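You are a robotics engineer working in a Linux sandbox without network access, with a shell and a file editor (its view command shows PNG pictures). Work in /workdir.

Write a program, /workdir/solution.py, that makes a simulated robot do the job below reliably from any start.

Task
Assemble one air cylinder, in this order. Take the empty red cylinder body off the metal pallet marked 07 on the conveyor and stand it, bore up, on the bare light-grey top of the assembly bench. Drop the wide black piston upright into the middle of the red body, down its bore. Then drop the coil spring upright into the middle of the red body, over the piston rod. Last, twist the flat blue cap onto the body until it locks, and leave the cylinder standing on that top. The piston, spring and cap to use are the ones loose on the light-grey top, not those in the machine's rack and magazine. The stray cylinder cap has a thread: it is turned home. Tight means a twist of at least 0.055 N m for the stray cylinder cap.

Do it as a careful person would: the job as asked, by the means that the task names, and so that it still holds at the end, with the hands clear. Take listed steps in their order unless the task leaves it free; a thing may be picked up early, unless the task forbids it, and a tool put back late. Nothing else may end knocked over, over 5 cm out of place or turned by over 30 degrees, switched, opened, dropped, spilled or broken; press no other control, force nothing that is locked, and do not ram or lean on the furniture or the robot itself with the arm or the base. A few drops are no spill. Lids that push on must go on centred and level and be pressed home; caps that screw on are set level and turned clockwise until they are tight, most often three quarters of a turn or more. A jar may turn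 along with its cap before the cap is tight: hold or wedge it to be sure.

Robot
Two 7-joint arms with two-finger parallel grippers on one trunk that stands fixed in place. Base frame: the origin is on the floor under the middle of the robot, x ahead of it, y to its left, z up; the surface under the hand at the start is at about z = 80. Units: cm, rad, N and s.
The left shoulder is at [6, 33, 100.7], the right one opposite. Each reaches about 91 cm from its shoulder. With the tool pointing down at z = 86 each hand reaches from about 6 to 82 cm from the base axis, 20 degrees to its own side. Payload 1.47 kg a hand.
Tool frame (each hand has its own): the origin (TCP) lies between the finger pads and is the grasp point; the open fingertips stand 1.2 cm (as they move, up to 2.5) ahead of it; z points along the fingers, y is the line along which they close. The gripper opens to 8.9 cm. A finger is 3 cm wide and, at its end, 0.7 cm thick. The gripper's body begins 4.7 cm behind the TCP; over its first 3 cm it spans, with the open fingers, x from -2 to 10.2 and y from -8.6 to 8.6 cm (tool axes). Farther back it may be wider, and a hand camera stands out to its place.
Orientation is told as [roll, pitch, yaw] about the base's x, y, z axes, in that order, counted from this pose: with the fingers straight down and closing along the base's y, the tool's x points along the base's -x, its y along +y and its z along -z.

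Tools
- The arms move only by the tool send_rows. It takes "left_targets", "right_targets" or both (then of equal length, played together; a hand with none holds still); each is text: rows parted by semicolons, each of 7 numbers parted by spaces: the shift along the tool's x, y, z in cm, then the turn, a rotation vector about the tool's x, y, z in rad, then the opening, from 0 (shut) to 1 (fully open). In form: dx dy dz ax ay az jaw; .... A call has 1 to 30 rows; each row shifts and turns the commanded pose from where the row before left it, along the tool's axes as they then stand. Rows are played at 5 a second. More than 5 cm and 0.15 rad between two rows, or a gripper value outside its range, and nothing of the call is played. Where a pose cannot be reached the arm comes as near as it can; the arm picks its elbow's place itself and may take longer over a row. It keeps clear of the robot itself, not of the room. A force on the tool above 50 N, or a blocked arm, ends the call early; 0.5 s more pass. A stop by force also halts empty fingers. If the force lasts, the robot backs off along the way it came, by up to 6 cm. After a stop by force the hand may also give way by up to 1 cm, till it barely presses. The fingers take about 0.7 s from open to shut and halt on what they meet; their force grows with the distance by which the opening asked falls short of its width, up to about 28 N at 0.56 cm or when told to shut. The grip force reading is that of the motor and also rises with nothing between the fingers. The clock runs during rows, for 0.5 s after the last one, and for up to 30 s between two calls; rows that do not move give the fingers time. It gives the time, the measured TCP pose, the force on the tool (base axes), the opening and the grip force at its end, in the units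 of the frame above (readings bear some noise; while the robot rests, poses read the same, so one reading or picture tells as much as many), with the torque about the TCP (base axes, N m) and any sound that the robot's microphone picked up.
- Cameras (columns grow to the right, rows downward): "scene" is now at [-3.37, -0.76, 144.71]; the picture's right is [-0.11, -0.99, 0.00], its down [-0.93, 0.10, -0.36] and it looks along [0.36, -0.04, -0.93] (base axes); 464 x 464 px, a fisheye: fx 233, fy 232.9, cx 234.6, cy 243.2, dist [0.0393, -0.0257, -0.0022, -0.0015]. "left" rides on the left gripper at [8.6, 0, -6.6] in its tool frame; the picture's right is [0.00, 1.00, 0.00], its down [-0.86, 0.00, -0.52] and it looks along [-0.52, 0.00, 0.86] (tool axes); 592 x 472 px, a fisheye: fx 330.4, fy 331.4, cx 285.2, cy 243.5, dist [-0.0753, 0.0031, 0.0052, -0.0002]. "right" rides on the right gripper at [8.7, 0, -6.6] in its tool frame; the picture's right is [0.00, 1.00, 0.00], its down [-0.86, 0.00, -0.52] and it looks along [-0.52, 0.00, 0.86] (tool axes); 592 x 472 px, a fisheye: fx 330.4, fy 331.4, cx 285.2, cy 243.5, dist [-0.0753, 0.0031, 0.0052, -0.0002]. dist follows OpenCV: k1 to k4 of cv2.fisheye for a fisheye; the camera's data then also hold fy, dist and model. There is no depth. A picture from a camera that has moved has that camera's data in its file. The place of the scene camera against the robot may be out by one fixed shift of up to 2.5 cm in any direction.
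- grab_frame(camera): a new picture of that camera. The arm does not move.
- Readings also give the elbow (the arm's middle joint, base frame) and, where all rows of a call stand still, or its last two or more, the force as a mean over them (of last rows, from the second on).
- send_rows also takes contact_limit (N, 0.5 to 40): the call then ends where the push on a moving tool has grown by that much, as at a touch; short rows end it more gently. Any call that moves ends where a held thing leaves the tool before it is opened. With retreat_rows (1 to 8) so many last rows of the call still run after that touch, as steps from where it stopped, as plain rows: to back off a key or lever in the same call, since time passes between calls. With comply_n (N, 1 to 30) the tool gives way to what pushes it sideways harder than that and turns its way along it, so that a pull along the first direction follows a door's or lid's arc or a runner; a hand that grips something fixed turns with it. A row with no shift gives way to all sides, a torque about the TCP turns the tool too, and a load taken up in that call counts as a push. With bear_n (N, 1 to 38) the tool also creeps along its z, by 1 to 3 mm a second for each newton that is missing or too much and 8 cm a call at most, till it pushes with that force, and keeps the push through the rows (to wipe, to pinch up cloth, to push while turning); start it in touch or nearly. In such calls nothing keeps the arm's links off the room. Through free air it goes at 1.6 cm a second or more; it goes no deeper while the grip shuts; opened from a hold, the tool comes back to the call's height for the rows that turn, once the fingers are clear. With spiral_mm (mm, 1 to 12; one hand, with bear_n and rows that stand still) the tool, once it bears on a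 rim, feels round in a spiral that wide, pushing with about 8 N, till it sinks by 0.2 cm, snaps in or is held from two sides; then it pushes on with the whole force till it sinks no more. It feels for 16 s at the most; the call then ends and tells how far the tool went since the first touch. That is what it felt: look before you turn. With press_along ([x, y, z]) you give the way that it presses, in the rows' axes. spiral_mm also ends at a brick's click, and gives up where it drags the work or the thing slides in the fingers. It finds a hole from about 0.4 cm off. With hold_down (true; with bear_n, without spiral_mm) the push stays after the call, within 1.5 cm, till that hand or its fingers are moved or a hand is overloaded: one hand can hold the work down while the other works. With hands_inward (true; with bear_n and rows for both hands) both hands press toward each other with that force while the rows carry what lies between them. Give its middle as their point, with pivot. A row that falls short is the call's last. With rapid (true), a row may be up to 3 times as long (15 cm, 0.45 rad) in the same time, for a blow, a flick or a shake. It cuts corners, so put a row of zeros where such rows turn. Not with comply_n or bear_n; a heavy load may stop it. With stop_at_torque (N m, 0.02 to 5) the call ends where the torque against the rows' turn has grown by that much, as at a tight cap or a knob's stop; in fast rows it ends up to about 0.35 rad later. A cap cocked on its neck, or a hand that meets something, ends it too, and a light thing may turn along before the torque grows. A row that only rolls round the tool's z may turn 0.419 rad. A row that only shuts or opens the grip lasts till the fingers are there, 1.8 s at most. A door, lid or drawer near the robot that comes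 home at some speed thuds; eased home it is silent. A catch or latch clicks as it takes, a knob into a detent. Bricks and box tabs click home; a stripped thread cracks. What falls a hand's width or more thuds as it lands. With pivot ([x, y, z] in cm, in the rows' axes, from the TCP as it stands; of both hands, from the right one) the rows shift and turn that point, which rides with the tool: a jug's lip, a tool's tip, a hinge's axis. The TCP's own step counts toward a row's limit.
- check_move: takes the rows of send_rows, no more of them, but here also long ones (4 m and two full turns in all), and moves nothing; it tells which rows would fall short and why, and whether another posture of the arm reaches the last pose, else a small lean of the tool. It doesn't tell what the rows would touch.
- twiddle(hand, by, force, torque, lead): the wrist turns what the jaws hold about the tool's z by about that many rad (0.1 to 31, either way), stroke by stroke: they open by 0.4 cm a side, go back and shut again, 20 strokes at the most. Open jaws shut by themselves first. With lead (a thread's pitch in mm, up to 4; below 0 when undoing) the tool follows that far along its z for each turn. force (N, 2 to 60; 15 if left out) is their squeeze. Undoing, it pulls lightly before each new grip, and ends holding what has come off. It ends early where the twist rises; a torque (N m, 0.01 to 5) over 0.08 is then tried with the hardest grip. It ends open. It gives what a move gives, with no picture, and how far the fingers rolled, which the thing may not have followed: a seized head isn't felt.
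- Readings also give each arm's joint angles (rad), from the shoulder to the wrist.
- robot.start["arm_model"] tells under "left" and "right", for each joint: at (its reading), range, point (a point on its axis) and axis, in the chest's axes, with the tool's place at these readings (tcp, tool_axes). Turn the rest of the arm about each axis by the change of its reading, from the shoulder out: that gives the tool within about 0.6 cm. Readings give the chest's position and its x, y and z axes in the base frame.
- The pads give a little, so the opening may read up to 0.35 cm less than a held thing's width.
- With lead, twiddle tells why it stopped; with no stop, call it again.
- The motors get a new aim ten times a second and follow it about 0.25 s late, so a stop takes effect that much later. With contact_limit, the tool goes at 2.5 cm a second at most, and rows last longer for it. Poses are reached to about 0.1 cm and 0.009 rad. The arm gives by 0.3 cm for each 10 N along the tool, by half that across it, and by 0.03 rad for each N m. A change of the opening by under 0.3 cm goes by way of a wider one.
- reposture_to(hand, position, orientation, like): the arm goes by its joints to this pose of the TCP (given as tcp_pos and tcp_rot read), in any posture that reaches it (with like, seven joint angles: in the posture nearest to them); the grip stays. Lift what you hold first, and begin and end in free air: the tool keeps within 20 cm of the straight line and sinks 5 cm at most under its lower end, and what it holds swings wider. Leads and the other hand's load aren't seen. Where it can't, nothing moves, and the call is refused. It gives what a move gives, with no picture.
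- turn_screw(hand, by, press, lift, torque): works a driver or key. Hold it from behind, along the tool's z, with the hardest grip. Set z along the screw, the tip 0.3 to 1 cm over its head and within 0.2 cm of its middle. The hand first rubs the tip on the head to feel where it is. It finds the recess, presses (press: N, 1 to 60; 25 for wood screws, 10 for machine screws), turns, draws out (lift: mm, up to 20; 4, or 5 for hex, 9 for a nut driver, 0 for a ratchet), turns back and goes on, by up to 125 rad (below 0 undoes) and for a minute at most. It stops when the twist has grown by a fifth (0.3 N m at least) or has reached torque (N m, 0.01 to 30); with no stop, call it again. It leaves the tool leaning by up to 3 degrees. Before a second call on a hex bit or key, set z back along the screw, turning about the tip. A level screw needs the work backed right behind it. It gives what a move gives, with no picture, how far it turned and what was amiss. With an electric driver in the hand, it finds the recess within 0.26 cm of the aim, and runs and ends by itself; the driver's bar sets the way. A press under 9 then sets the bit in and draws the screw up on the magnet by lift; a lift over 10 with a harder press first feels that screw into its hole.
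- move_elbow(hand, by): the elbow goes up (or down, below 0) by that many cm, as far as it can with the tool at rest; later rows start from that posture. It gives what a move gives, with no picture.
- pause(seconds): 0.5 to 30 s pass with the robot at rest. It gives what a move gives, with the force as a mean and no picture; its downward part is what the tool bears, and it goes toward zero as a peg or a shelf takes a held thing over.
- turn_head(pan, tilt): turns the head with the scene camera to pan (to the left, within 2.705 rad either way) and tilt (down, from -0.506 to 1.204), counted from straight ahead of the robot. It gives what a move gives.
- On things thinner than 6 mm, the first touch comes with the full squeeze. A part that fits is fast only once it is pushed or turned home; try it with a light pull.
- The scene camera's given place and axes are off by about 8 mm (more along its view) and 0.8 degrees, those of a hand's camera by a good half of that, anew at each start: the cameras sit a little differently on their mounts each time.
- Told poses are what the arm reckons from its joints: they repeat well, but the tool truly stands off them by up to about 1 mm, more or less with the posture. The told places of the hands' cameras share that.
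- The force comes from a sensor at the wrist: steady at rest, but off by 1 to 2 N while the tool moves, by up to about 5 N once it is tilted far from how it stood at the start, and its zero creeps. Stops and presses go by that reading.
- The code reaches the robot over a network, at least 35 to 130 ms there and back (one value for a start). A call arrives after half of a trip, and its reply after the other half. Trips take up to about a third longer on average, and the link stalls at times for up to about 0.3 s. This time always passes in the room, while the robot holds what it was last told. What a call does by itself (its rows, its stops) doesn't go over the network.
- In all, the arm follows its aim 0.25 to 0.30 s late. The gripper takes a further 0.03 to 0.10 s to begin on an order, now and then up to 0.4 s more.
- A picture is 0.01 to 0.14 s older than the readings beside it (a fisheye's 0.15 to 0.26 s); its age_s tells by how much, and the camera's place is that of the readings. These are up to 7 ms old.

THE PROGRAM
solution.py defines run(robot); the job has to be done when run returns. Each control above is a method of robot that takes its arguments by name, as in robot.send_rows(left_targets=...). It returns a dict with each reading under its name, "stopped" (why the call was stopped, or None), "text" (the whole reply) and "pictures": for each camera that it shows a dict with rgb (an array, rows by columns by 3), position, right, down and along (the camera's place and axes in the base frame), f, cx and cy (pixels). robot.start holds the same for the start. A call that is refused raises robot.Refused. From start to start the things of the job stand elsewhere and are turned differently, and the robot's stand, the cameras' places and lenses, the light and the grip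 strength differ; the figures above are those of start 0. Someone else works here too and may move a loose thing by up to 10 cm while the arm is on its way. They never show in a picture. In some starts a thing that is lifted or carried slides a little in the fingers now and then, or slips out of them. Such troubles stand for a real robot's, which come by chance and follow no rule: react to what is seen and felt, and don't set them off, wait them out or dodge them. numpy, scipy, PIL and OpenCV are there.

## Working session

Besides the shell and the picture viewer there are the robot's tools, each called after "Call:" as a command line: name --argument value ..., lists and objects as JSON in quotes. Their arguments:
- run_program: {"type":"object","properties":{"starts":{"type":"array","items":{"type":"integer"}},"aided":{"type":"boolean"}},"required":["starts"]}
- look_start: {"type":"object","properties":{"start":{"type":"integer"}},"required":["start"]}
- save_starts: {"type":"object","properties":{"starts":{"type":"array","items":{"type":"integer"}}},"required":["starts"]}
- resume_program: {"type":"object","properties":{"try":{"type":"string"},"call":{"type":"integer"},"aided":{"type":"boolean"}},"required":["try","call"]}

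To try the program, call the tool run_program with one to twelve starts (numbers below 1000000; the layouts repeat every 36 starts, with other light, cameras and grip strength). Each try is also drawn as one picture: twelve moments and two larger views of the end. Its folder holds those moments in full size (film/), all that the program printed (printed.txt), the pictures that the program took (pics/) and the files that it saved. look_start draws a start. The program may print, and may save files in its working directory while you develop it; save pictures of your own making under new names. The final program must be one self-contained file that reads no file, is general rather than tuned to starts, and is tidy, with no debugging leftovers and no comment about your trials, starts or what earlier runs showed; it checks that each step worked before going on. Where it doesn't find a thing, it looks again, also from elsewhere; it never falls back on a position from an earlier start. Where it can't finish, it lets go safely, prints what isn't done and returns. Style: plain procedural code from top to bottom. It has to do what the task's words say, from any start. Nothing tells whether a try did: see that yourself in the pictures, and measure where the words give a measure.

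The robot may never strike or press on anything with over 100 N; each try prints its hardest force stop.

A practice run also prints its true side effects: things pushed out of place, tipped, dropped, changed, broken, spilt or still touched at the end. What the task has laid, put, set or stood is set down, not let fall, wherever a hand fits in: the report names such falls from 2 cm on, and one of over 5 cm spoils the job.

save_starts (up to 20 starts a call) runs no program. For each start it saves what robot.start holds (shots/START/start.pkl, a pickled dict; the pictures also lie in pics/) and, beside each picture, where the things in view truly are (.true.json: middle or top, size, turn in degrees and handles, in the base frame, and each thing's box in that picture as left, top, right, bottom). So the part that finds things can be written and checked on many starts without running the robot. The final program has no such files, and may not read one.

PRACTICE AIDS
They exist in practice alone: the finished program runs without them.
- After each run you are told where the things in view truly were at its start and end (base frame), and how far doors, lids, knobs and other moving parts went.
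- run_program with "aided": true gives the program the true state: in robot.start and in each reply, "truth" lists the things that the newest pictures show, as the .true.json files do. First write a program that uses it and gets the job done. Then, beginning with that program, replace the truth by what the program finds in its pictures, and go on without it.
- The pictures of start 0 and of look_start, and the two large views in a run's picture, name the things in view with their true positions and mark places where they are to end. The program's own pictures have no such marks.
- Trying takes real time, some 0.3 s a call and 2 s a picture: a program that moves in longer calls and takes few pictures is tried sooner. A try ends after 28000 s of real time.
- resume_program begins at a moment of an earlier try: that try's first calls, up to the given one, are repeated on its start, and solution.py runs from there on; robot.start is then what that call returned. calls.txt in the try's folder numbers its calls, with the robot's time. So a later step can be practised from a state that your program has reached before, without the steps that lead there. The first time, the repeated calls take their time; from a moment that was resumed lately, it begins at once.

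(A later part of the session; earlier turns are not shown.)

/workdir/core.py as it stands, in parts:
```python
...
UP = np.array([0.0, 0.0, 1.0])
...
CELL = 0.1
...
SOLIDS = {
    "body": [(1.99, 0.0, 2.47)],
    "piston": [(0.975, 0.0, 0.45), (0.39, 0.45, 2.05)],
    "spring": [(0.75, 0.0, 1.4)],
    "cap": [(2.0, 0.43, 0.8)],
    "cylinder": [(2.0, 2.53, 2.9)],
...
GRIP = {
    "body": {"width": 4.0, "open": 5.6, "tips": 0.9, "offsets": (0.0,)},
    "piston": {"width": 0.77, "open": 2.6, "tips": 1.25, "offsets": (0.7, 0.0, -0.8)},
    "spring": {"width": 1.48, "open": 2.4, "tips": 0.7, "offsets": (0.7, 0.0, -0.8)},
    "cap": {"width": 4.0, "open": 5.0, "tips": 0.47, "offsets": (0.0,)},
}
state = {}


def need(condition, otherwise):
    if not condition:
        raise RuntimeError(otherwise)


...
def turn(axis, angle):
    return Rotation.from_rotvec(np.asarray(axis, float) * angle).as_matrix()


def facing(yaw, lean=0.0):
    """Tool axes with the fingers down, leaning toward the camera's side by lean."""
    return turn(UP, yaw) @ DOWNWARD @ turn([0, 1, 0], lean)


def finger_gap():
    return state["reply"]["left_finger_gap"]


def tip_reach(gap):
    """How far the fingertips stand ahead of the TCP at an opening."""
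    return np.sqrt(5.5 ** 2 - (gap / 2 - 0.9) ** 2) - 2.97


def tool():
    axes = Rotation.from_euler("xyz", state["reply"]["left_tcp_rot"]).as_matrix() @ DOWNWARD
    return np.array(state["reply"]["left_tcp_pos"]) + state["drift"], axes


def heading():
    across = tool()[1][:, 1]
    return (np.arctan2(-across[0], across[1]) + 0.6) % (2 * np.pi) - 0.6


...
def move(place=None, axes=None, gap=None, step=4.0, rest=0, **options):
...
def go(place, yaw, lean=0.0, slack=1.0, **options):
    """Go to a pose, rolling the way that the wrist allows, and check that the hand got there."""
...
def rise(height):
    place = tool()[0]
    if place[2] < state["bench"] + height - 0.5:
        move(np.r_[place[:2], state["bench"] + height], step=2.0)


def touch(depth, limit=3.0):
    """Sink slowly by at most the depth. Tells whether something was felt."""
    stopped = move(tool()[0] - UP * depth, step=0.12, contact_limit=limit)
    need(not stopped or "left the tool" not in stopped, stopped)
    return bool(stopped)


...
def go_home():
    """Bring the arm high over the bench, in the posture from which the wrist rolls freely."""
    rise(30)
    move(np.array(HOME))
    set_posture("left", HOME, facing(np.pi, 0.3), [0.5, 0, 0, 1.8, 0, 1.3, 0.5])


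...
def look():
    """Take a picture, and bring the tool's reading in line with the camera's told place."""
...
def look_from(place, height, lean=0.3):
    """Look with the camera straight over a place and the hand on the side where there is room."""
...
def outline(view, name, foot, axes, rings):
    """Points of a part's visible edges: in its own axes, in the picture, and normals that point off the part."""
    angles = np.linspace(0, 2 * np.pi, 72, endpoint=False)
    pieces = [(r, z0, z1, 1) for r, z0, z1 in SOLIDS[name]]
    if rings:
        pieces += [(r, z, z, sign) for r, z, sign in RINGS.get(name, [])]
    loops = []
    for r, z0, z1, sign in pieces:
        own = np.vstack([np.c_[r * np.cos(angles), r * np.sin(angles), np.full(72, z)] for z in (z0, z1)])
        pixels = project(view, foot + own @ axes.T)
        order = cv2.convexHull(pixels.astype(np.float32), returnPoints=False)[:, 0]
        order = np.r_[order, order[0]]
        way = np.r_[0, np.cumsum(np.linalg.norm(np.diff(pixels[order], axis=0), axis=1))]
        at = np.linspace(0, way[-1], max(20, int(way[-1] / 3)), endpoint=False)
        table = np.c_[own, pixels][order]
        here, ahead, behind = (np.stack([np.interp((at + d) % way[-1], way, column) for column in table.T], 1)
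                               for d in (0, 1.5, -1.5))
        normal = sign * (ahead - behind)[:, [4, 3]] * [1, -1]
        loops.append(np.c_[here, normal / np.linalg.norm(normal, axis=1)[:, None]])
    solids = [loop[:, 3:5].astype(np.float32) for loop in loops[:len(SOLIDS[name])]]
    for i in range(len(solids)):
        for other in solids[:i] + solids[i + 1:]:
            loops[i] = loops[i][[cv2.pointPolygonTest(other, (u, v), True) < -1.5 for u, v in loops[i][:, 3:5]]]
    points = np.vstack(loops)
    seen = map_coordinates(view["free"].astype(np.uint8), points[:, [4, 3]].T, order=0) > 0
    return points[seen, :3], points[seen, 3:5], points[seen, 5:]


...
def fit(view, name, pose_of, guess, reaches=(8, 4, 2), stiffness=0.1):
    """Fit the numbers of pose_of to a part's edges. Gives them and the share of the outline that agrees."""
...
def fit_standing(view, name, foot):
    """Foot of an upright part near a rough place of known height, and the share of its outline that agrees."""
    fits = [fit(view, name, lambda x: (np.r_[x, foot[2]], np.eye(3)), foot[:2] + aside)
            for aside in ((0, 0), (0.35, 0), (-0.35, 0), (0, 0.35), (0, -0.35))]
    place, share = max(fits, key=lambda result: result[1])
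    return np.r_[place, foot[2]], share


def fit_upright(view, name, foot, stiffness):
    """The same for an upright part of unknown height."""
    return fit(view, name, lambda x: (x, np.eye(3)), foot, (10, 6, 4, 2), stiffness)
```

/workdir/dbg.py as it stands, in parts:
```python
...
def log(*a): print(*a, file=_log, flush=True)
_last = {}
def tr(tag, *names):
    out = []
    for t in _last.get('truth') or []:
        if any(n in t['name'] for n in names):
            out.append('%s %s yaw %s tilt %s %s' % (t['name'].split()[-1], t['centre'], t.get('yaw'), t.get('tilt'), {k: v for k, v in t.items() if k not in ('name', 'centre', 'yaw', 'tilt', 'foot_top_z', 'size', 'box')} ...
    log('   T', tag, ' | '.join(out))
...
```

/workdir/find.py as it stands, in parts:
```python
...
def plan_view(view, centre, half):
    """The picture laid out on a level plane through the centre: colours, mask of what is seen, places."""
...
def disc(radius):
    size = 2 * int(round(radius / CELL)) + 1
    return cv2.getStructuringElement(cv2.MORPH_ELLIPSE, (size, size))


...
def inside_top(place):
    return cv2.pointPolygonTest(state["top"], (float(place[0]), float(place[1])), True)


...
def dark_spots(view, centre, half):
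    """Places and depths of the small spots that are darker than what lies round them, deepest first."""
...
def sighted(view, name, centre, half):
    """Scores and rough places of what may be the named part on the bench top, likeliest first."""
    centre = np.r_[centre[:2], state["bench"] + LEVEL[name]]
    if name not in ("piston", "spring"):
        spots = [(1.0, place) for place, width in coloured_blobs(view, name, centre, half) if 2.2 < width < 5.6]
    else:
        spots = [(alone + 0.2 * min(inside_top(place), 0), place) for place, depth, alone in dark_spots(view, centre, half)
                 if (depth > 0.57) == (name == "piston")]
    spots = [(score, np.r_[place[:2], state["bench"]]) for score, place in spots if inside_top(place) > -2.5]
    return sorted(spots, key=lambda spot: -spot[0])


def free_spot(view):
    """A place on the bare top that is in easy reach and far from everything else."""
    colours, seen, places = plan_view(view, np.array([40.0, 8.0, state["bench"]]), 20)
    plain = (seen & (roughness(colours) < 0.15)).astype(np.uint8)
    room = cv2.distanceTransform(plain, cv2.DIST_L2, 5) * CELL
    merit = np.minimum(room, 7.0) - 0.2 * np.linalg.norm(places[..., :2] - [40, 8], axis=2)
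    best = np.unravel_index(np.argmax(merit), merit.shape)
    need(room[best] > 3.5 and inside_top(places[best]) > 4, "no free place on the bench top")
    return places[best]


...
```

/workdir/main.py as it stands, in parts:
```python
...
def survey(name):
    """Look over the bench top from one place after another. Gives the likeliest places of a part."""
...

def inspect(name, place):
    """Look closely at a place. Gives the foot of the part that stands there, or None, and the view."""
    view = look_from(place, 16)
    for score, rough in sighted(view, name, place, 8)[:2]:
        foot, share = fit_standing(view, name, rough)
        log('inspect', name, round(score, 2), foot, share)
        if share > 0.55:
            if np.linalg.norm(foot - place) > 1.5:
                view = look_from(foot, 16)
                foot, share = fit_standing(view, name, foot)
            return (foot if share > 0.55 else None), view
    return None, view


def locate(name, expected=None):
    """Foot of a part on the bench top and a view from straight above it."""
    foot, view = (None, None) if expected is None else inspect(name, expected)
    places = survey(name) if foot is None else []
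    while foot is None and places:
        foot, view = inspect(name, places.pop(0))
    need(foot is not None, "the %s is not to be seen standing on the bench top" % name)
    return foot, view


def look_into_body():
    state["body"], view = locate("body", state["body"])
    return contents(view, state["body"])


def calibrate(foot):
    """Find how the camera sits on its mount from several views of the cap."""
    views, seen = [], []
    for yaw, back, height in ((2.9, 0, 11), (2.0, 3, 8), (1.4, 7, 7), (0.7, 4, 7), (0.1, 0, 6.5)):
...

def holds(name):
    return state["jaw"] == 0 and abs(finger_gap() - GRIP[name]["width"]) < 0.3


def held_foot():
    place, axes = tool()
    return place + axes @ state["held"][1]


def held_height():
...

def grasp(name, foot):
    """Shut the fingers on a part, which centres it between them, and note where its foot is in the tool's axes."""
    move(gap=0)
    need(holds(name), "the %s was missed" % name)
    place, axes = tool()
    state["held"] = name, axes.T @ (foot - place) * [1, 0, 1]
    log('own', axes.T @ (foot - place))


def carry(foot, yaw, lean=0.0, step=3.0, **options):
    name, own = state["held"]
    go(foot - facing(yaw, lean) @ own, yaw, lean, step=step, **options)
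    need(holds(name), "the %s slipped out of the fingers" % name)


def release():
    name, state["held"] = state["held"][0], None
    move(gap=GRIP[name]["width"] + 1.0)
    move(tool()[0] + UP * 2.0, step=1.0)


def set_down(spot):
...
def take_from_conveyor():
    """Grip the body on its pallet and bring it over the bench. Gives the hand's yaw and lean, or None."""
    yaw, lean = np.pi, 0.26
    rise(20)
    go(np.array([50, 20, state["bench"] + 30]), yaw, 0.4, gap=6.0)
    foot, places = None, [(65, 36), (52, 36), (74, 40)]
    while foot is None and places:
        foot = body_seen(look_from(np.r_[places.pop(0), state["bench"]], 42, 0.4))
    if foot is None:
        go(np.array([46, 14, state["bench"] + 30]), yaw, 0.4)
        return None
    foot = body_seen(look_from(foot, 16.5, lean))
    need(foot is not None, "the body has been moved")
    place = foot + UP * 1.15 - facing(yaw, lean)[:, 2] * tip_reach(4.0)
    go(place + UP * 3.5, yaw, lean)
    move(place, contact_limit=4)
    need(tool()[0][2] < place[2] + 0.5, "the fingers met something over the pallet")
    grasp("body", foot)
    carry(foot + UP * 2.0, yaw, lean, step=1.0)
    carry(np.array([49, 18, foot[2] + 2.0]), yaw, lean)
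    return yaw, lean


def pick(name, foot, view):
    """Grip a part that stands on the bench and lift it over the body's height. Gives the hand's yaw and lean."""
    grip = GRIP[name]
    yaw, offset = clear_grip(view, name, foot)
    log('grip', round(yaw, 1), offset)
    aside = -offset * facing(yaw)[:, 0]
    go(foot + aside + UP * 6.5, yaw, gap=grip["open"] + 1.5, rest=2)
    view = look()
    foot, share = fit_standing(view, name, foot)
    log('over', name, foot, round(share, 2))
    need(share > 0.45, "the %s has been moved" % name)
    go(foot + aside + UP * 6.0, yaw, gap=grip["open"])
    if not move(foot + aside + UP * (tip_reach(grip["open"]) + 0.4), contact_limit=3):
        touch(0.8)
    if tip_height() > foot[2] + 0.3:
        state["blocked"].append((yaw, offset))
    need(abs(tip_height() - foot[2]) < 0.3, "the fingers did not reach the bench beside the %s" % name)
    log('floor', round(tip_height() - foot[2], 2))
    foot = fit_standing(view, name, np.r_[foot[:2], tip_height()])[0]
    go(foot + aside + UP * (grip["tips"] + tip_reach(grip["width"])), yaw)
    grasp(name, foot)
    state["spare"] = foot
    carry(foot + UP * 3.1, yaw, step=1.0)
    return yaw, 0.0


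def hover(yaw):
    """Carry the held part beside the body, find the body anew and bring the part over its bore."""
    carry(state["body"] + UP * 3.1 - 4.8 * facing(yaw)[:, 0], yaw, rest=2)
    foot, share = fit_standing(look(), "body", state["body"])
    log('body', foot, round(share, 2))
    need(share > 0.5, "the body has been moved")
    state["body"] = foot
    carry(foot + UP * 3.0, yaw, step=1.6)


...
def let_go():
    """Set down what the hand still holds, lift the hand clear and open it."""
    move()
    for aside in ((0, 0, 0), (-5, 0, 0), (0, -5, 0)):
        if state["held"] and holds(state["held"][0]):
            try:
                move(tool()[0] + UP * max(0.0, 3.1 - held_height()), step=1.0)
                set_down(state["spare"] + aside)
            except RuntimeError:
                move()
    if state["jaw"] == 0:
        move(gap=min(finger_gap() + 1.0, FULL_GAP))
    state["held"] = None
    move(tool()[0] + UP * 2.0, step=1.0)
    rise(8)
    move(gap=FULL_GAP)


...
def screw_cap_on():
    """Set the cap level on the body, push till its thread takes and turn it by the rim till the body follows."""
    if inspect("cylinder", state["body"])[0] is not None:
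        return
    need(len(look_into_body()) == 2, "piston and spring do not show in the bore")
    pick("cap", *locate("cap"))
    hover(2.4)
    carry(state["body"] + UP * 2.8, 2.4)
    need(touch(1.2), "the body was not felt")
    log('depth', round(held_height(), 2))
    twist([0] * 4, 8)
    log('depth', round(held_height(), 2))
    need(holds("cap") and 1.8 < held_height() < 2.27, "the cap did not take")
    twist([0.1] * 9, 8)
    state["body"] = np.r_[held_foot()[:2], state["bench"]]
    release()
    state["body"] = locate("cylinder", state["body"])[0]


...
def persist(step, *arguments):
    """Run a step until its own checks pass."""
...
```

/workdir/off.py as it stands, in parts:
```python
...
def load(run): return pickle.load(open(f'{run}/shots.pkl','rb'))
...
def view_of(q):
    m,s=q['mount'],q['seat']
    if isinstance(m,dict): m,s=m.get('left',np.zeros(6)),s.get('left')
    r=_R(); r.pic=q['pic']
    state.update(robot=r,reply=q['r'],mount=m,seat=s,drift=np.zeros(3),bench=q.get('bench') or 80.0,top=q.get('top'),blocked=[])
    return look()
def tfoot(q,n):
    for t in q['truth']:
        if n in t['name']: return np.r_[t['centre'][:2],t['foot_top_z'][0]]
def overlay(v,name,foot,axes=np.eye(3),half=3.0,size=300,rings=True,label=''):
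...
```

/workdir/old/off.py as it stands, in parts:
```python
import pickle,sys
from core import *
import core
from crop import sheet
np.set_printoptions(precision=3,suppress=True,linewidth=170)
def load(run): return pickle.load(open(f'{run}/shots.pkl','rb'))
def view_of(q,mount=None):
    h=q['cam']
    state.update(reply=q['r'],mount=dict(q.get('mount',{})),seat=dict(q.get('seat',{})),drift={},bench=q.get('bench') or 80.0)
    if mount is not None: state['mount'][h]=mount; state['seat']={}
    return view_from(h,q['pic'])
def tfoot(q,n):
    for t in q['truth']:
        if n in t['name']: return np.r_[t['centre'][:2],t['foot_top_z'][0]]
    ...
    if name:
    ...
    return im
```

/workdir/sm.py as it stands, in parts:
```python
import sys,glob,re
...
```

View /workdir/v/a.png

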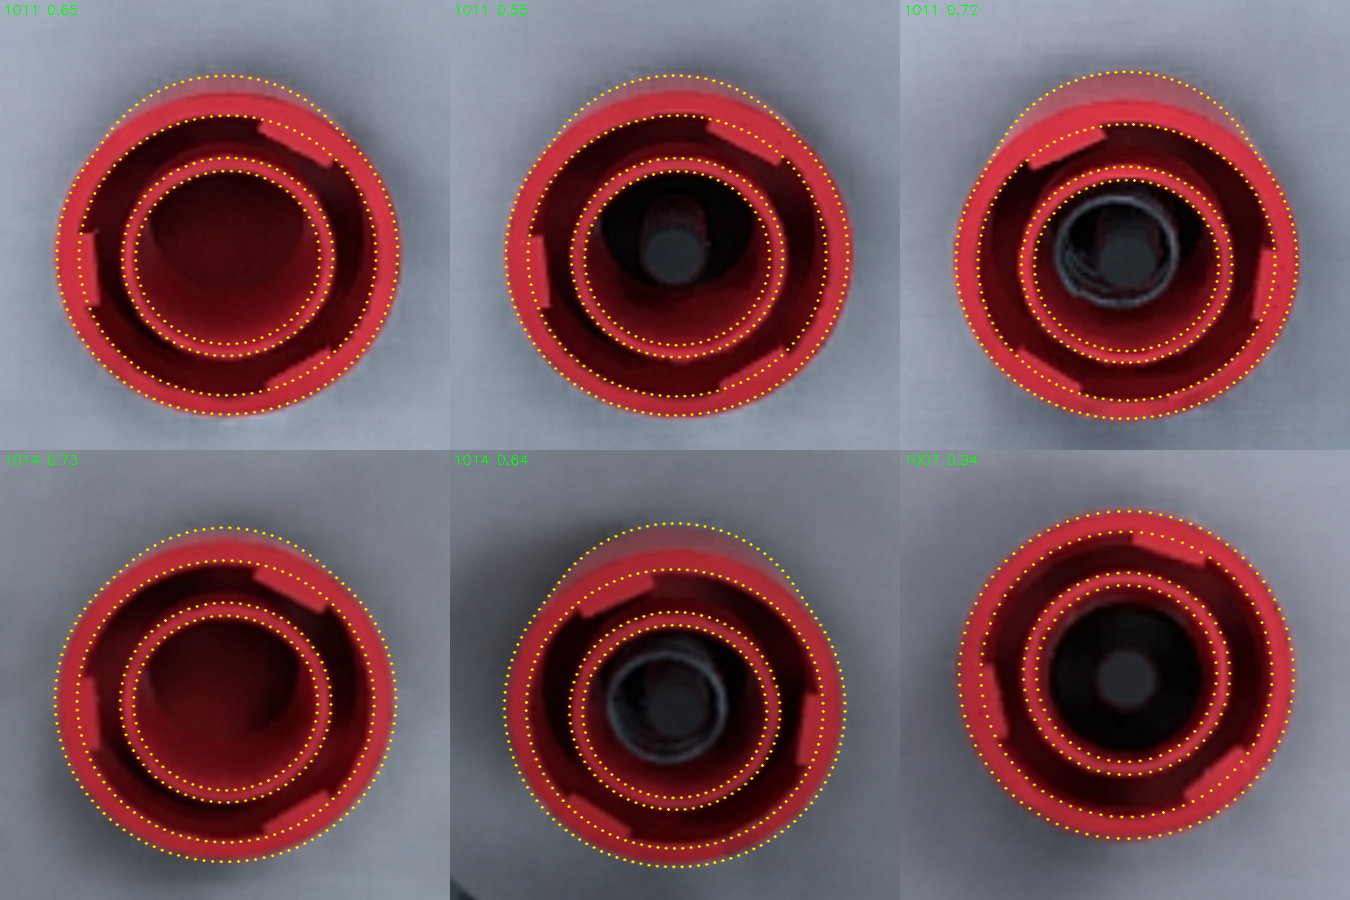

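```bash
cd /workdir; cp core.py find.py main.py old/ 2>/dev/null; python3 - <<'E'
s=open('core.py').read()
s=s.replace('''state = {}
''','''# Ways to lie after a fall: the axis's angle from upright, and a point on the axis (over the foot, over the bench).
FALLEN = {
    "body": [(np.pi / 2, 1.23, 2.0), (np.pi, 1.23, 1.23)],
    "piston": [(1.92, 0.45, 0.92)],
    "spring": [(np.pi / 2, 0.7, 0.75)],
}
state = {}
''',1)
s=s.replace('''    if rings:
        pieces +=''','''    if rings and (view["origin"] - foot) @ axes[:, 2] > 5:
        pieces +=''')
s+='''

def fit_fallen(view, name, way, place, headings):
    """Place and heading of a part that lies in one of its ways, and the share of its outline that agrees."""
    def pose_of(x):
        axes = turn(UP, x[2]) @ turn([0, 1, 0], way[0])
        return np.r_[x[:2], state["bench"] + way[2]] - way[1] * axes[:, 2], axes

    return max((fit(view, name, pose_of, np.r_[place[:2], at]) for at in headings), key=lambda result: result[1])
'''
open('core.py','w').write(s)

s=open('find.py').read()
s=s.replace('''def free_spot(view):
    """A place on the bare top that is in easy reach and far from everything else."""''','''def free_spot(view, near=(40, 8)):
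    """A place on the bare top that is in easy reach and far from everything else."""''')
s=s.replace("places[..., :2] - [40, 8], axis=2)","places[..., :2] - near, axis=2)")
s=s.replace('''                 if (depth > 0.57) == (name == "piston")]''','''                 if (depth > 0.5 if name == "piston" else depth < 0.57)]''')
s=s.replace('''    spots = [(score, np.r_[place[:2], state["bench"]]) for score, place in spots if inside_top(place) > -2.5]
''','''    margin = 8.0 if name == "body" else 2.5
    spots = [(score, np.r_[place[:2], state["bench"]]) for score, place in spots if inside_top(place) > -margin]
''')
open('find.py','w').write(s)

s=open('main.py').read()
s=s.replace('''            return (foot if share > 0.55 else None), view
''','''            return (foot if share > (0.55 if name == "piston" else 0.7) else None), view
''')
s=s.replace('''    places = survey(name) if foot is None else []
    while foot is None and places:
        foot, view = inspect(name, places.pop(0))
    need(foot is not None, "the %s is not to be seen standing on the bench top" % name)
''','''    places = survey(name) if foot is None else []
    fallen = []
    while foot is None and places:
        place = places.pop(0)
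        foot, view = inspect(name, place)
        for _, rough in sighted(view, name, place, 4)[:1] if foot is None else []:
            fallen += [(*fit_fallen(view, name, way, rough, np.arange(16) * np.pi / 8), way) for way in FALLEN.get(name, [])]
    if foot is None and fallen:
        pose, share, way = max(fallen, key=lambda result: result[1])
        log('fallen', name, pose, round(share, 2), way)
        if share > 0.65:
            stand_up(name, way, pose)
            raise RuntimeError("the %s had fallen over" % name)
    need(foot is not None, "the %s is not to be seen on the bench top" % name)
''')
s=s.replace('''    foot, share = fit_standing(look(), "body", state["body"])
    log('body', foot, round(share, 2))
    need(share > 0.5, "the body has been moved")
''','''    view = look()
    foot = fit_standing(view, "body", state["body"])[0]
    log('body', foot, round(fit_upright(view, "body", foot, 2.0)[1], 2))
    need(fit_upright(view, "body", foot, 2.0)[1] > 0.6, "the body has been moved")
''')
s=s.replace('''def hover(yaw):''','''def stand_up(name, way, pose):
    """Tip a fallen part's end on the camera's side up. Where that is the wrong end, lay the part down turned round."""
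    spot = free_spot(look_from(np.array([40, 6, state["bench"]]), 30, 0.4), (36, 3))
    width = 2 * SOLIDS[name][0][0]
    for _ in range(2):
        yaw = pose[2] % np.pi
        go(np.r_[pose[:2], state["bench"] + 8] + 2 * facing(yaw)[:, 0], yaw, gap=width + 3, rest=2)
        view = look()
        pose, share = fit_fallen(view, name, way, pose, pose[2] + np.arange(4) * np.pi / 2)
        log('fallen over', pose, round(share, 2))
        need(share > 0.55, "the %s has been moved" % name)
    right_end = fit_fallen(view, name, way, pose, [yaw + np.pi])[1] > 0.6
    log('fallen end', fit_fallen(view, name, way, pose, [yaw + np.pi]))
    middle = np.r_[pose[:2], state["bench"] + way[2]]
    place = middle + 0.6 * facing(yaw)[:, 0] + UP * (tip_reach(width) - 0.5)
    go(place + UP * 3.5, yaw, gap=width + 1.2)
    need(not move(place, contact_limit=3), "the fingers met something beside the %s" % name)
    grasp(name, middle, width)
    carry(middle + UP * 5, yaw, step=1.5)
    carry(spot + UP * 7, 0.4 if right_end else 0.4 + np.pi)
    carry(spot + UP * 3.5, heading(), 1.2 * right_end)
    need(touch(3.2), "the %s did not meet the bench" % name)
    release()


def hover(yaw):''')
s=s.replace('''def holds(name):
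    return state["jaw"] == 0 and abs(finger_gap() - GRIP[name]["width"]) < 0.3
''','''def holds():
    return bool(state["held"]) and abs(finger_gap() - state["held"][2]) < 0.3


def check_hold():
    need(holds(), "the %s is not in the fingers" % state["held"][0])
''')
s=s.replace('''def grasp(name, foot):''','''def grasp(name, foot, width):''')
s=s.replace('''    need(holds(name), "the %s was missed" % name)
    place, axes = tool()
    state["held"] = name, axes.T @ (foot - place) * [1, 0, 1]
''','''    place, axes = tool()
    state["held"] = name, axes.T @ (foot - place) * [1, 0, 1], width
    check_hold()
''')
s=s.replace('''    name, own = state["held"]
    go(foot - facing(yaw, lean) @ own, yaw, lean, step=step, **options)
''','''    go(foot - facing(yaw, lean) @ state["held"][1], yaw, lean, step=step, **options)
''')
s=s.replace('''need(holds(name), "the %s slipped out of the fingers" % name)''','check_hold()')
s=s.replace('''    name, state["held"] = state["held"][0], None
    move(gap=GRIP[name]["width"] + 1.0)
''','''    width, state["held"] = state["held"][2], None
    move(gap=width + 1.0)
''')
s=s.replace('grasp("body", foot)','grasp("body", foot, 4.0)').replace('    grasp(name, foot)\n','    grasp(name, foot, grip["width"])\n')
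s=s.replace('if state["held"] and holds(state["held"][0]):','if holds():').replace('holds("cap") and','holds() and')
open('main.py','w').write(s)
E
grep -n "holds\|check_hold" main.py
cat > t11.py <<'E'


def lay(name, spot, yaw, leans=(-0.35, 1.05), to=None):
    foot, view = locate(name)
    w = GRIP[name]["width"]
    tips = {"spring": 1.0, "piston": 1.4, "body": 1.2}[name]
    go(foot + UP * 8, 0.1, leans[0], gap=GRIP[name]["open"])
    go(foot + UP * tips - facing(0.1, leans[0])[:, 2] * tip_reach(w), 0.1, leans[0], step=1.0)
    grasp(name, foot, w)
    rise(9)
    go(np.r_[spot, state["bench"] + 7], yaw, leans[1])
    touch(7)
    move(gap=w + 2, rest=2); state["held"] = None
    rise(12)
    tr('laid', name); go_home()


def spin(name, by):
    t = [t for t in _last["truth"] if name in t["name"]][0]


def run(robot):
    state.update(robot=robot, reply=robot.start, jaw=1.0, mount=np.zeros(6), seat=None, drift=np.zeros(3),
                 bench=80.0, top=np.zeros((0, 2), np.float32), held=None, body=None)
    persist(prepare)
    persist(stand_body)
    rng = np.random.default_rng(int(robot.start["left_tcp_pos"][0] * 100))
    def spot():
        return free_spot(look_from(np.array([40, 6, state["bench"]]), 30, 0.4), (rng.uniform(32, 40), rng.uniform(-4, 8)))[:2]
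    persist(lambda: lay("body", spot(), rng.uniform(0.1, 1.9)))
    print(persist(stand_body))
    persist(lambda: lay("piston", spot(), rng.uniform(0.1, 1.9)))
    print(persist(drop_in, "piston"))
    persist(lambda: lay("spring", spot(), rng.uniform(0.1, 1.9)))
    print(persist(drop_in, "spring"))
    let_go()
    rise(20)
E
cat core.py find.py main.py t11.py dbg.py > solution.py; python3 -m py_compile solution.py
```

```text
96:def holds():
100:def check_hold():
101:    need(holds(), "the %s is not in the fingers" % state["held"][0])
118:    check_hold()
124:    check_hold()
136:    check_hold()
138:    check_hold()
140:    check_hold()
235:        check_hold()
244:    """Set down what the hand still holds, lift the hand clear and open it."""
247:        if holds():
313:    need(holds() and 1.8 < held_height() < 2.27, "the cap did not take")
321:    """Press the cylinder onto the bench with the fingertips, so that the body holds, and turn the cap tight."""
```

Call:
run_program --starts '[1010,1019]' --aided true

```text
start 1010: the program ran to its end; ended at 706 s after 449 calls; force stops 0; side effects: spring tipped; picture: runs/024_start1010/film.png
truly, at the start (base frame, cm): wide-bore cylinder body middle [64.8, 36.5, 98.1], turned -78.0 degrees; bench top top [36.5, -37.3, 80.0], turned -90.0 degrees; wide piston middle [34.4, 11.8, 81.0], turned -77.0 degrees; coil spring middle [40.9, -10.4, 80.7], turned 163.0 degrees; stray cylinder cap middle [48.5, -2.3, 80.4], turned -90.0 degrees
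truly, at the end (base frame, cm): wide-bore cylinder body middle [39.1, 1.1, 81.2], turned 118.0 degrees; bench top top [36.5, -37.3, 80.0], turned -90.0 degrees; wide piston middle [38.7, 4.1, 81.0], turned -3.0 degrees; coil spring middle [39.0, 1.2, 81.0], turned 57.0 degrees; stray cylinder cap middle [48.5, -2.3, 80.4], turned -90.0 degrees; left plug front thumb screw middle [63.4, 16.7, 86.0], turned to 0.0 degrees (shut 0.0, open 270.0); right plug front thumb screw middle [63.4, -18.8, 86.0], turned to 0.0 degrees (shut 0.0, open 270.0); left signal plug middle [65.7, 16.7, 85.1], turned -90.0 degrees; right signal cable middle [69.1, -16.1, 86.2]; right signal plug middle [65.7, -18.8, 85.1], turned -90.0 degrees; right plug rear thumb screw middle [68.0, -18.8, 86.0], turned to 0.0 degrees (shut 0.0, open 270.0); left signal cable middle [69.0, 20.1, 85.8]; gauge lever middle [60.6, -47.3, 94.0], turned to -0.0 degrees (shut 0.0, open 55.0); gauge zero key middle [66.0, -51.7, 96.1], slid to -0.0 (shut 0.0, open 0.3)
truly, parts that move: gauge lever turns from 0 (shut) to 55 (open) degrees: -0 at the start, -0 to -0 on the way, -0 at the end; left plug front thumb screw turns from 0 (shut) to 270 (open) degrees: 0 at the start, 0 to 0 on the way, 0 at the end; left plug rear thumb screw turns from 0 (shut) to 270 (open) degrees: 0 at the start, 0 to 0 on the way, 0 at the end; right plug front thumb screw turns from 0 (shut) to 270 (open) degrees: 0 at the start, 0 to 0 on the way, 0 at the end; right plug rear thumb screw turns from 0 (shut) to 270 (open) degrees: 0 at the start, 0 to 0 on the way, 0 at the end; spring shuttle slides from 0 (shut) to 76 (open) mm: 0 at the start, 0 to 0 on the way, 0 at the end; right clamp knob turns from 0 (shut) to 90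 (open) degrees: 0 at the start, 0 to 0 on the way, 0 at the end; stopper pin slides from 0 (shut) to 17 (open) mm: 0 at the start, 0 to 0 on the way, 0 at the end
stand_body: the body had fallen over
stand_body: the body had fallen over
True
drop_in: the piston is not to be seen on the bench top
drop_in: the piston is not to be seen on the bench top
drop_in: the piston is not to be seen on the bench top
drop_in: the piston is not to be seen on the bench top
drop_in: the piston is not to be seen on the bench top
drop_in: the piston is not to be seen on the bench top
drop_in: the piston is not to be seen on the bench top
False
drop_in: the spring had fallen over
drop_in: the spring does not show in the bore
drop_in: the spring is not to be seen on the bench top
drop_in: the spring is not to be seen on the bench top
drop_in: the spring is not to be seen on the bench top
drop_in: the spring is not to be seen on the bench top
drop_in: the spring is not to be seen on the bench top
False

start 1019: the program ran to its end; ended at 532 s after 311 calls; force stops 0; side effects: spring tipped; picture: runs/024_start1019/film.png
truly, at the start (base frame, cm): wide-bore cylinder body middle [69.8, 36.5, 98.1], turned -78.0 degrees; bench top top [41.5, -37.3, 80.0], turned -90.0 degrees; wide piston middle [37.6, 17.7, 81.0], turned 170.0 degrees; coil spring middle [44.5, -9.6, 80.7], turned -6.0 degrees
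truly, at the end (base frame, cm): wide-bore cylinder body middle [42.8, 2.6, 81.2], turned 123.0 degrees; bench top top [41.5, -37.3, 80.0], turned -90.0 degrees; wide piston middle [42.8, 2.6, 81.3], turned 9.0 degrees; coil spring middle [42.9, 2.7, 81.5], turned -145.0 degrees; stray cylinder cap middle [53.5, -2.3, 80.4], turned -90.0 degrees; right plug front thumb screw middle [68.4, -18.8, 86.0], turned to 0.0 degrees (shut 0.0, open 270.0); gauge lever middle [65.6, -47.3, 94.0], turned to -0.0 degrees (shut 0.0, open 55.0); right signal plug middle [70.7, -18.8, 85.1], turned -90.0 degrees; right signal cable middle [74.1, -16.1, 86.2]; right plug rear thumb screw middle [73.0, -18.8, 86.0], turned to 0.0 degrees (shut 0.0, open 270.0)
truly, parts that move: gauge lever turns from 0 (shut) to 55 (open) degrees: -0 at the start, -0 to -0 on the way, -0 at the end; left plug front thumb screw turns from 0 (shut) to 270 (open) degrees: 0 at the start, 0 to 0 on the way, 0 at the end; left plug rear thumb screw turns from 0 (shut) to 270 (open) degrees: 0 at the start, 0 to 0 on the way, 0 at the end; right plug front thumb screw turns from 0 (shut) to 270 (open) degrees: 0 at the start, 0 to 0 on the way, 0 at the end; right plug rear thumb screw turns from 0 (shut) to 270 (open) degrees: 0 at the start, 0 to 0 on the way, 0 at the end; spring shuttle slides from 0 (shut) to 76 (open) mm: 0 at the start, 0 to 0 on the way, 0 at the end; left clamp knob turns from 0 (shut) to 90 (open) degrees: 0 at the start, 0 to 0 on the way, 0 at the end; coupler strap slides from 0 (shut) to 8 (open) mm: 0 at the start, 0 to 0 on the way, 0 at the end
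stand_body: the body had fallen over
stand_body: the body had fallen over
True
drop_in: the piston had fallen over
drop_in: the piston had fallen over
True
drop_in: the spring had fallen over
True
```

```bash
cd /workdir; python3 sm.py 024 TROUBLE,CHANGED,fallen,T | sed 's/ | /\n/g' | grep -v "not to be seen" | cut -c1-150; grep -n "inspect piston" runs/024_start1010/log.txt | head -5
```

```text
== 024_start1010 449 calls: #59 T laid body [38.2, -2.1, 82.0] yaw -16.0 tilt 90
fallen body [38.27 -2.12 1.28] 0.98 (1.57, 1.23, 2.0)
fallen over [38.26 -2.14 1.28] 1.0
fallen over [38.23 -2.15 1.28] 1.0
fallen end (array([38.24, -2.14, 4.42]), np.float64(0.43))
#81 TROUBLE the body had fallen over
fallen body [42.21 7.53 0.39] 0.99 (1.57, 1.23, 2.0)
fallen over [42.11 7.64 0.40] 1.0
fallen over [42.14 7.61 0.40] 1.0
fallen end (array([42.16, 7.62, 3.54]), np.float64(0.83))
#106 CHANGED body ([34.5, 1.7, 81.9], 21) ([34.4, 1.7, 81.2], 0)
#107 TROUBLE the body had fallen over
#151 T laid piston [38.7, 4.1, 81.0] yaw -3.0 tilt 0
#248 T laid spring [29.3, -0.7, 80.8] yaw -164.0 tilt 90
fallen spring [29.38 -0.73 0.26] 0.85 (1.57, 0.7, 0.75)
fallen over [29.30 -0.66 1.85 ] 0.69
fallen over [29.35 -0.74 1.85 ] 1.0
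fallen end (array([29.35, -0.74, 4.99]), np.float64(1.0))
#286 CHANGED spring ([39.0, 12.7, 81.1], 159) ([39.4, 13.0, 80.7], 180)
#287 TROUBLE the spring had fallen over
#314 CHANGED spring ([39.1, 1.1, 82.5], 180) ([39.0, 1.1, 81.0], 180)
#317 TROUBLE the spring does not show in the bore
fallen spring [51.20 26.21 0.66] 0.42 (1.57, 0.7, 0.75)
fallen spring [53.43 -1.61 1.55] 0.41 (1.57, 0.7, 0.75)
fallen spring [51.34 26.07 1.59] 0.61 (1.57, 0.7, 0.75)
fallen spring [51.33 25.99 0.00] 0.61 (1.57, 0.7, 0.75)
fallen spring [52.11 25.96 -0.01] 0.54 (1.57, 0.7, 0.75)
== 024_start1019 311 calls: #59 T laid body [38.6, -4.3, 82.0] yaw 8.0 tilt 90
fallen body [38.63 -4.42 1.69] 0.96 (1.57, 1.23, 2.0)
fallen over [38.66 -4.45 1.71] 1.0
fallen over [38.67 -4.46 1.71] 1.0
fallen end (array([38.67, -4.45 , 4.85]), np.float64(0.45))
#81 TROUBLE the body had fallen over
fallen body [35.37 6.17 0.38] 1.0 (1.57, 1.23, 2.0)
fallen over [35.30 6.12 0.38] 1.0
fallen over [35.31 6.13 0.38] 1.0
fallen end (array([35.34, 6.14 , 3.53 ]), np.float64(0.87))
#106 CHANGED body ([37.6, -4.5, 81.9], 21) ([37.5, -4.5, 81.2], 0)
#107 TROUBLE the body had fallen over
#152 T laid piston [37.1, -7.6, 80.7] yaw 109.0 tilt 109
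fallen piston [37.05 -8.32 1.35] 1.0 (1.92, 0.45, 0.92)
fallen over [37.05 -8.31 1.36] 1.0
fallen over [37.04 -8.35 1.36] 1.0
fallen end (array([37.06, -8.35, 4.70]), np.float64(0.30))
#176 TROUBLE the piston had fallen over
fallen piston [38.86 12.44 3.52] 1.0 (1.92, 0.45, 0.92)
fallen over [38.81 12.41 3.51] 1.0
fallen over [38.81 12.38 3.52] 1.0
fallen end (array([38.81, 12.38, 3.52]), np.float64(1.0))
#204 CHANGED piston ([31.9, 2.3, 81.4], 41) ([32.7, 2.6, 81.0], 0)
#205 TROUBLE the piston had fallen over
#232 CHANGED piston ([42.9, 2.6, 82.3], 1) ([42.8, 2.6, 81.3], 0)
#251 T laid spring [36.9, 10.6, 80.8] yaw -36.0 tilt 90
fallen spring [36.94 10.44 2.49] 0.76 (1.57, 0.7, 0.75)
fallen over [36.94 10.51 4.06] 0.72
fallen over [36.97 10.46 4.07] 0.86
fallen end (array([36.97, 10.46, 4.07]), np.float64(0.86))
#276 CHANGED spring ([36.8, -6.1, 81.1], 158) ([37.1, -5.9, 80.7], 180)
#277 TROUBLE the spring had fallen over
#304 CHANGED spring ([42.8, 2.7, 82.6], 180) ([42.9, 2.7, 81.5], 180)
199:inspect piston 0.9 [34.492 11.771 80.001] 1.0
```

```bash
cd /workdir; cat > o7.py <<'E'
from off import *
exec(open('find.py').read())
S=load('runs/024_start1010')
ims=[]
idx=[i for i,q in enumerate(S) if 152<q['n']<175]
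for i in idx:
    q=S[i]; v=view_of(q); p=tfoot(q,'piston'); p[2]=state['bench']
    c,seen,pl=plan_view(v,p+UP*0.5,4)
    grey=c.mean(2)
    tint = cv2.GaussianBlur(np.ptp(c, axis=2) / (grey + 0.3), (0, 0), 0.3 / CELL)
    print(q['tag'],v['origin'],[(a,round(b,2),round(d,2)) for a,b,d in dark_spots(v,p+UP*.5,5)], 'tint',tint[40,40].round(2),cv2.dilate(tint,disc(0.4))[40,40].round(2),cv2.dilate(tint,disc(0.8))[40,40].round(2), fit_standing(v,'piston',p))
    ims.append(overlay(v,None,p,half=4,size=300))
cv2.imwrite('v/a.png',np.hstack(ims[:6]))
E
python3 o7.py
```

```text
inspect [39.111  0.585 95.875] [] tint 0.1 0.29 0.64 (array([38.8  ,  3.992, 80.001]), np.float64(0.7380952380952381))
survey [ 46.041  11.685 114.008] [(array([39.   ,  4.   , 80.501]), np.float64(0.67), np.float64(0.39))] tint 0.02 0.06 0.26 (array([38.726,  3.984, 80.001]), np.float64(1.0))
inspect [38.99   3.565 95.986] [] tint 0.02 0.04 0.22 (array([38.777,  4.009, 80.001]), np.float64(0.8604651162790697))
inspect [39.305  0.515 95.946] [] tint 0.1 0.29 0.65 (array([38.787,  4.007, 80.001]), np.float64(0.7380952380952381))
survey [ 46.106  11.575 114.068] [(array([39.   ,  4.1  , 80.501]), np.float64(0.66), np.float64(0.33))] tint 0.01 0.05 0.24 (array([38.725,  3.999, 80.001]), np.float64(1.0))
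inspect [38.993  3.575 95.893] [] tint 0.02 0.05 0.23 (array([38.769,  4.016, 80.001]), np.float64(0.8604651162790697))
```

View /workdir/v/a.png

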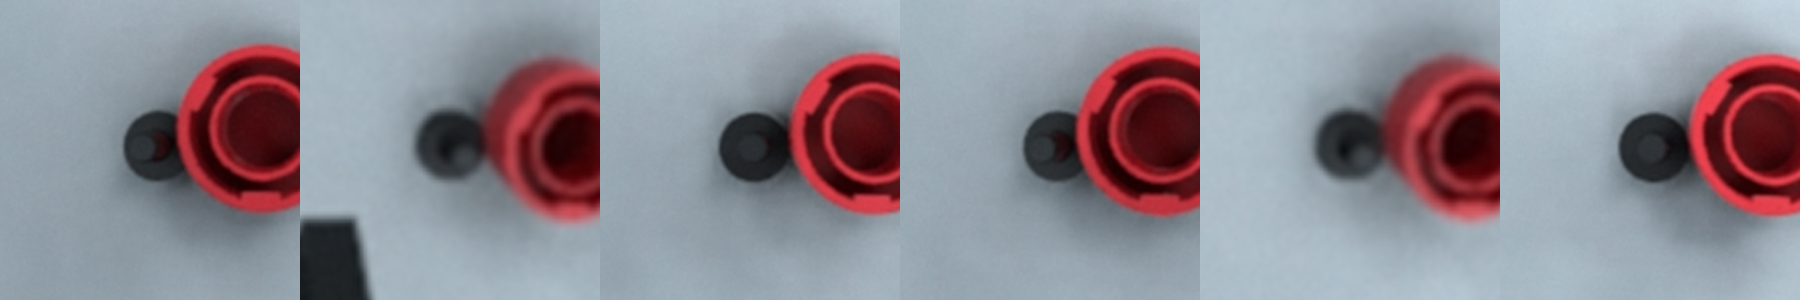

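```bash
cd /workdir; python3 - <<'E'
s=open('main.py').read()
a=s.index('def inspect(');b=s.index('def look_into_body')
s=s[:a]+'''def rough_places(view, name, place):
    places = [rough for _, rough in sighted(view, name, place, 8)[:2]]
    return places + [place] if name in ("piston", "spring") else places


def inspect(name, place):
    """Look closely at a place. Gives the foot of the part that stands there, or None, and the view."""
    view = look_from(place, 16)
    for rough in rough_places(view, name, place):
        foot, share = fit_standing(view, name, rough)
        log('inspect', name, foot, share)
        if share > 0.55 and np.linalg.norm(foot - place) > 1.5:
            view = look_from(foot, 16)
            foot, share = fit_standing(view, name, foot)
        if share > (0.55 if name == "piston" else 0.7):
            return foot, view
    return None, view


def locate(name, expected=None):
    """Foot of a part on the bench top and a view from straight above it. A part that has fallen is stood up."""
    foot, view = (None, None) if expected is None else inspect(name, expected)
    if foot is not None:
        return foot, view
    fallen = [(None, 0.0, None)]
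    for place in survey(name):
        foot, view = inspect(name, place)
        if foot is not None:
            return foot, view
        fallen += [(*fit_fallen(view, name, way, rough, np.arange(16) * np.pi / 8), way)
                   for rough in rough_places(view, name, place) for way in FALLEN.get(name, [])]
    pose, share, way = max(fallen, key=lambda result: result[1])
    log('fallen', name, pose, round(share, 2), way)
    need(share > 0.7, "the %s is not to be seen on the bench top" % name)
    stand_up(name, way, pose)
    raise RuntimeError("the %s had fallen over" % name)


'''+s[b:]
open('main.py','w').write(s)
a=s.index('def stand_up(');b=s.index('def hover')
w=s[a:b].replace('def stand_up','def stand_wrong').replace('right_end = fit','right_end = not fit')
t=open('t11.py').read()
t=t[:t.index("    print(persist(stand_body))")]
t+='''    global stand_up
    keep, stand_up = stand_up, stand_wrong
    try:
        locate("body")
    except RuntimeError as e:
        print(e)
    let_go(); go_home(); tr('wrong', 'body')
    stand_up = keep
    print(persist(stand_body))
    pick("piston", *locate("piston"))
    carry(state["body"] + [0, 3.15, 3.1], 0.0 + 1.57)
    set_down(state["body"] + [0, 3.15, 0])
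    print(persist(drop_in, "piston"))
    pick("spring", *locate("spring"))
    carry(state["body"] + [-2.95, 0, 3.1], 0.0)
    set_down(state["body"] + [-2.95, 0, 0])
    print(persist(drop_in, "spring"))
    let_go()
    rise(20)
'''
open('t12.py','w').write(t+'\n\n'+w)
E
cat core.py find.py main.py t12.py dbg.py > solution.py; python3 -m py_compile solution.py
```

```text
(no output)
```

Call:
run_program --starts '[1010,1019]' --aided true

```text
start 1010: the program ran to its end; ended at 479 s after 295 calls; force stops 0; side effects: none; picture: runs/025_start1010/film.png
truly, at the start (base frame, cm): wide-bore cylinder body middle [64.8, 36.5, 98.1], turned -78.0 degrees; bench top top [36.5, -37.3, 80.0], turned -90.0 degrees; wide piston middle [34.4, 11.8, 81.0], turned -77.0 degrees; coil spring middle [40.9, -10.4, 80.7], turned 163.0 degrees; stray cylinder cap middle [48.5, -2.3, 80.4], turned -90.0 degrees
truly, at the end (base frame, cm): wide-bore cylinder body middle [39.4, 1.2, 81.2], turned 91.0 degrees; bench top top [36.5, -37.3, 80.0], turned -90.0 degrees; wide piston middle [39.4, 1.2, 81.3], turned -75.0 degrees; coil spring middle [39.4, 1.2, 81.5], turned 171.0 degrees; stray cylinder cap middle [48.5, -2.3, 80.4], turned -90.0 degrees; gauge lever middle [60.6, -47.3, 94.0], turned to -0.0 degrees (shut 0.0, open 55.0); right plug front thumb screw middle [63.4, -18.8, 86.0], turned to 0.0 degrees (shut 0.0, open 270.0); right signal plug middle [65.7, -18.8, 85.1], turned -90.0 degrees; right signal cable middle [69.1, -16.1, 86.2]; right plug rear thumb screw middle [68.0, -18.8, 86.0], turned to 0.0 degrees (shut 0.0, open 270.0); gauge zero key middle [66.0, -51.7, 96.1], slid to -0.0 (shut 0.0, open 0.3)
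truly, parts that move: gauge lever turns from 0 (shut) to 55 (open) degrees: -0 at the start, -0 to -0 on the way, -0 at the end; left plug front thumb screw turns from 0 (shut) to 270 (open) degrees: 0 at the start, 0 to 0 on the way, 0 at the end; left plug rear thumb screw turns from 0 (shut) to 270 (open) degrees: 0 at the start, 0 to 0 on the way, 0 at the end; right plug front thumb screw turns from 0 (shut) to 270 (open) degrees: 0 at the start, 0 to 0 on the way, 0 at the end; right plug rear thumb screw turns from 0 (shut) to 270 (open) degrees: 0 at the start, 0 to 0 on the way, 0 at the end; spring shuttle slides from 0 (shut) to 76 (open) mm: 0 at the start, 0 to 0 on the way, 0 at the end; stopper pin slides from 0 (shut) to 17 (open) mm: 0 at the start, 0 to 0 on the way, 0 at the end; left clamp knob turns from 0 (shut) to 90 (open) degrees: 0 at the start, 0 to 0 on the way, 0 at the end
the body had fallen over
stand_body: the body had fallen over
stand_body: the body had fallen over
True
True
drop_in: the spring is not to be seen on the bench top
True

start 1019: the program ran to its end; ended at 656 s after 385 calls; force stops 0; side effects: none; picture: runs/025_start1019/film.png
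truly, at the start (base frame, cm): wide-bore cylinder body middle [69.8, 36.5, 98.1], turned -78.0 degrees; bench top top [41.5, -37.3, 80.0], turned -90.0 degrees; wide piston middle [37.6, 17.7, 81.0], turned 170.0 degrees; coil spring middle [44.5, -9.6, 80.7], turned -6.0 degrees
truly, at the end (base frame, cm): wide-bore cylinder body middle [42.9, 2.6, 81.2], turned -63.0 degrees; bench top top [41.5, -37.3, 80.0], turned -90.0 degrees; wide piston middle [42.9, 2.6, 81.3], turned 104.0 degrees; coil spring middle [40.1, 2.4, 80.7], turned -77.0 degrees; right plug front thumb screw middle [68.4, -18.8, 86.0], turned to 0.0 degrees (shut 0.0, open 270.0); right signal plug middle [70.7, -18.8, 85.1], turned -90.0 degrees; right signal cable middle [74.1, -16.1, 86.2]; gauge lever middle [65.6, -47.3, 94.0], turned to -0.0 degrees (shut 0.0, open 55.0); stray cylinder cap middle [53.5, -2.3, 80.4], turned -90.0 degrees; gauge zero key middle [71.0, -51.7, 96.1], slid to -0.0 (shut 0.0, open 0.3); gauge foot middle [70.8, -50.7, 84.8], slid to -0.0 (shut 0.0, open 5.8); leak tester guard middle [71.6, -63.0, 86.7], turned to 0.0 degrees (shut 0.0, open 100.0)
truly, parts that move: gauge lever turns from 0 (shut) to 55 (open) degrees: -0 at the start, -0 to -0 on the way, -0 at the end; left plug front thumb screw turns from 0 (shut) to 270 (open) degrees: 0 at the start, 0 to 0 on the way, 0 at the end; left plug rear thumb screw turns from 0 (shut) to 270 (open) degrees: 0 at the start, 0 to 0 on the way, 0 at the end; right plug front thumb screw turns from 0 (shut) to 270 (open) degrees: 0 at the start, 0 to 0 on the way, 0 at the end; right plug rear thumb screw turns from 0 (shut) to 270 (open) degrees: 0 at the start, 0 to 0 on the way, 0 at the end; spring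 shuttle slides from 0 (shut) to 76 (open) mm: 0 at the start, 0 to 0 on the way, 0 at the end; left clamp knob turns from 0 (shut) to 90 (open) degrees: 0 at the start, 0 to 0 on the way, 0 at the end; coupler strap slides from 0 (shut) to 8 (open) mm: 0 at the start, 0 to 0 on the way, 0 at the end
the body had fallen over
stand_body: the body had fallen over
stand_body: the body had fallen over
True
True
drop_in: the spring is not to be seen on the bench top
drop_in: the spring is not to be seen on the bench top
drop_in: the spring is not to be seen on the bench top
drop_in: the spring is not to be seen on the bench top
drop_in: the spring is not to be seen on the bench top
drop_in: the spring is not to be seen on the bench top
drop_in: the spring is not to be seen on the bench top
False
```

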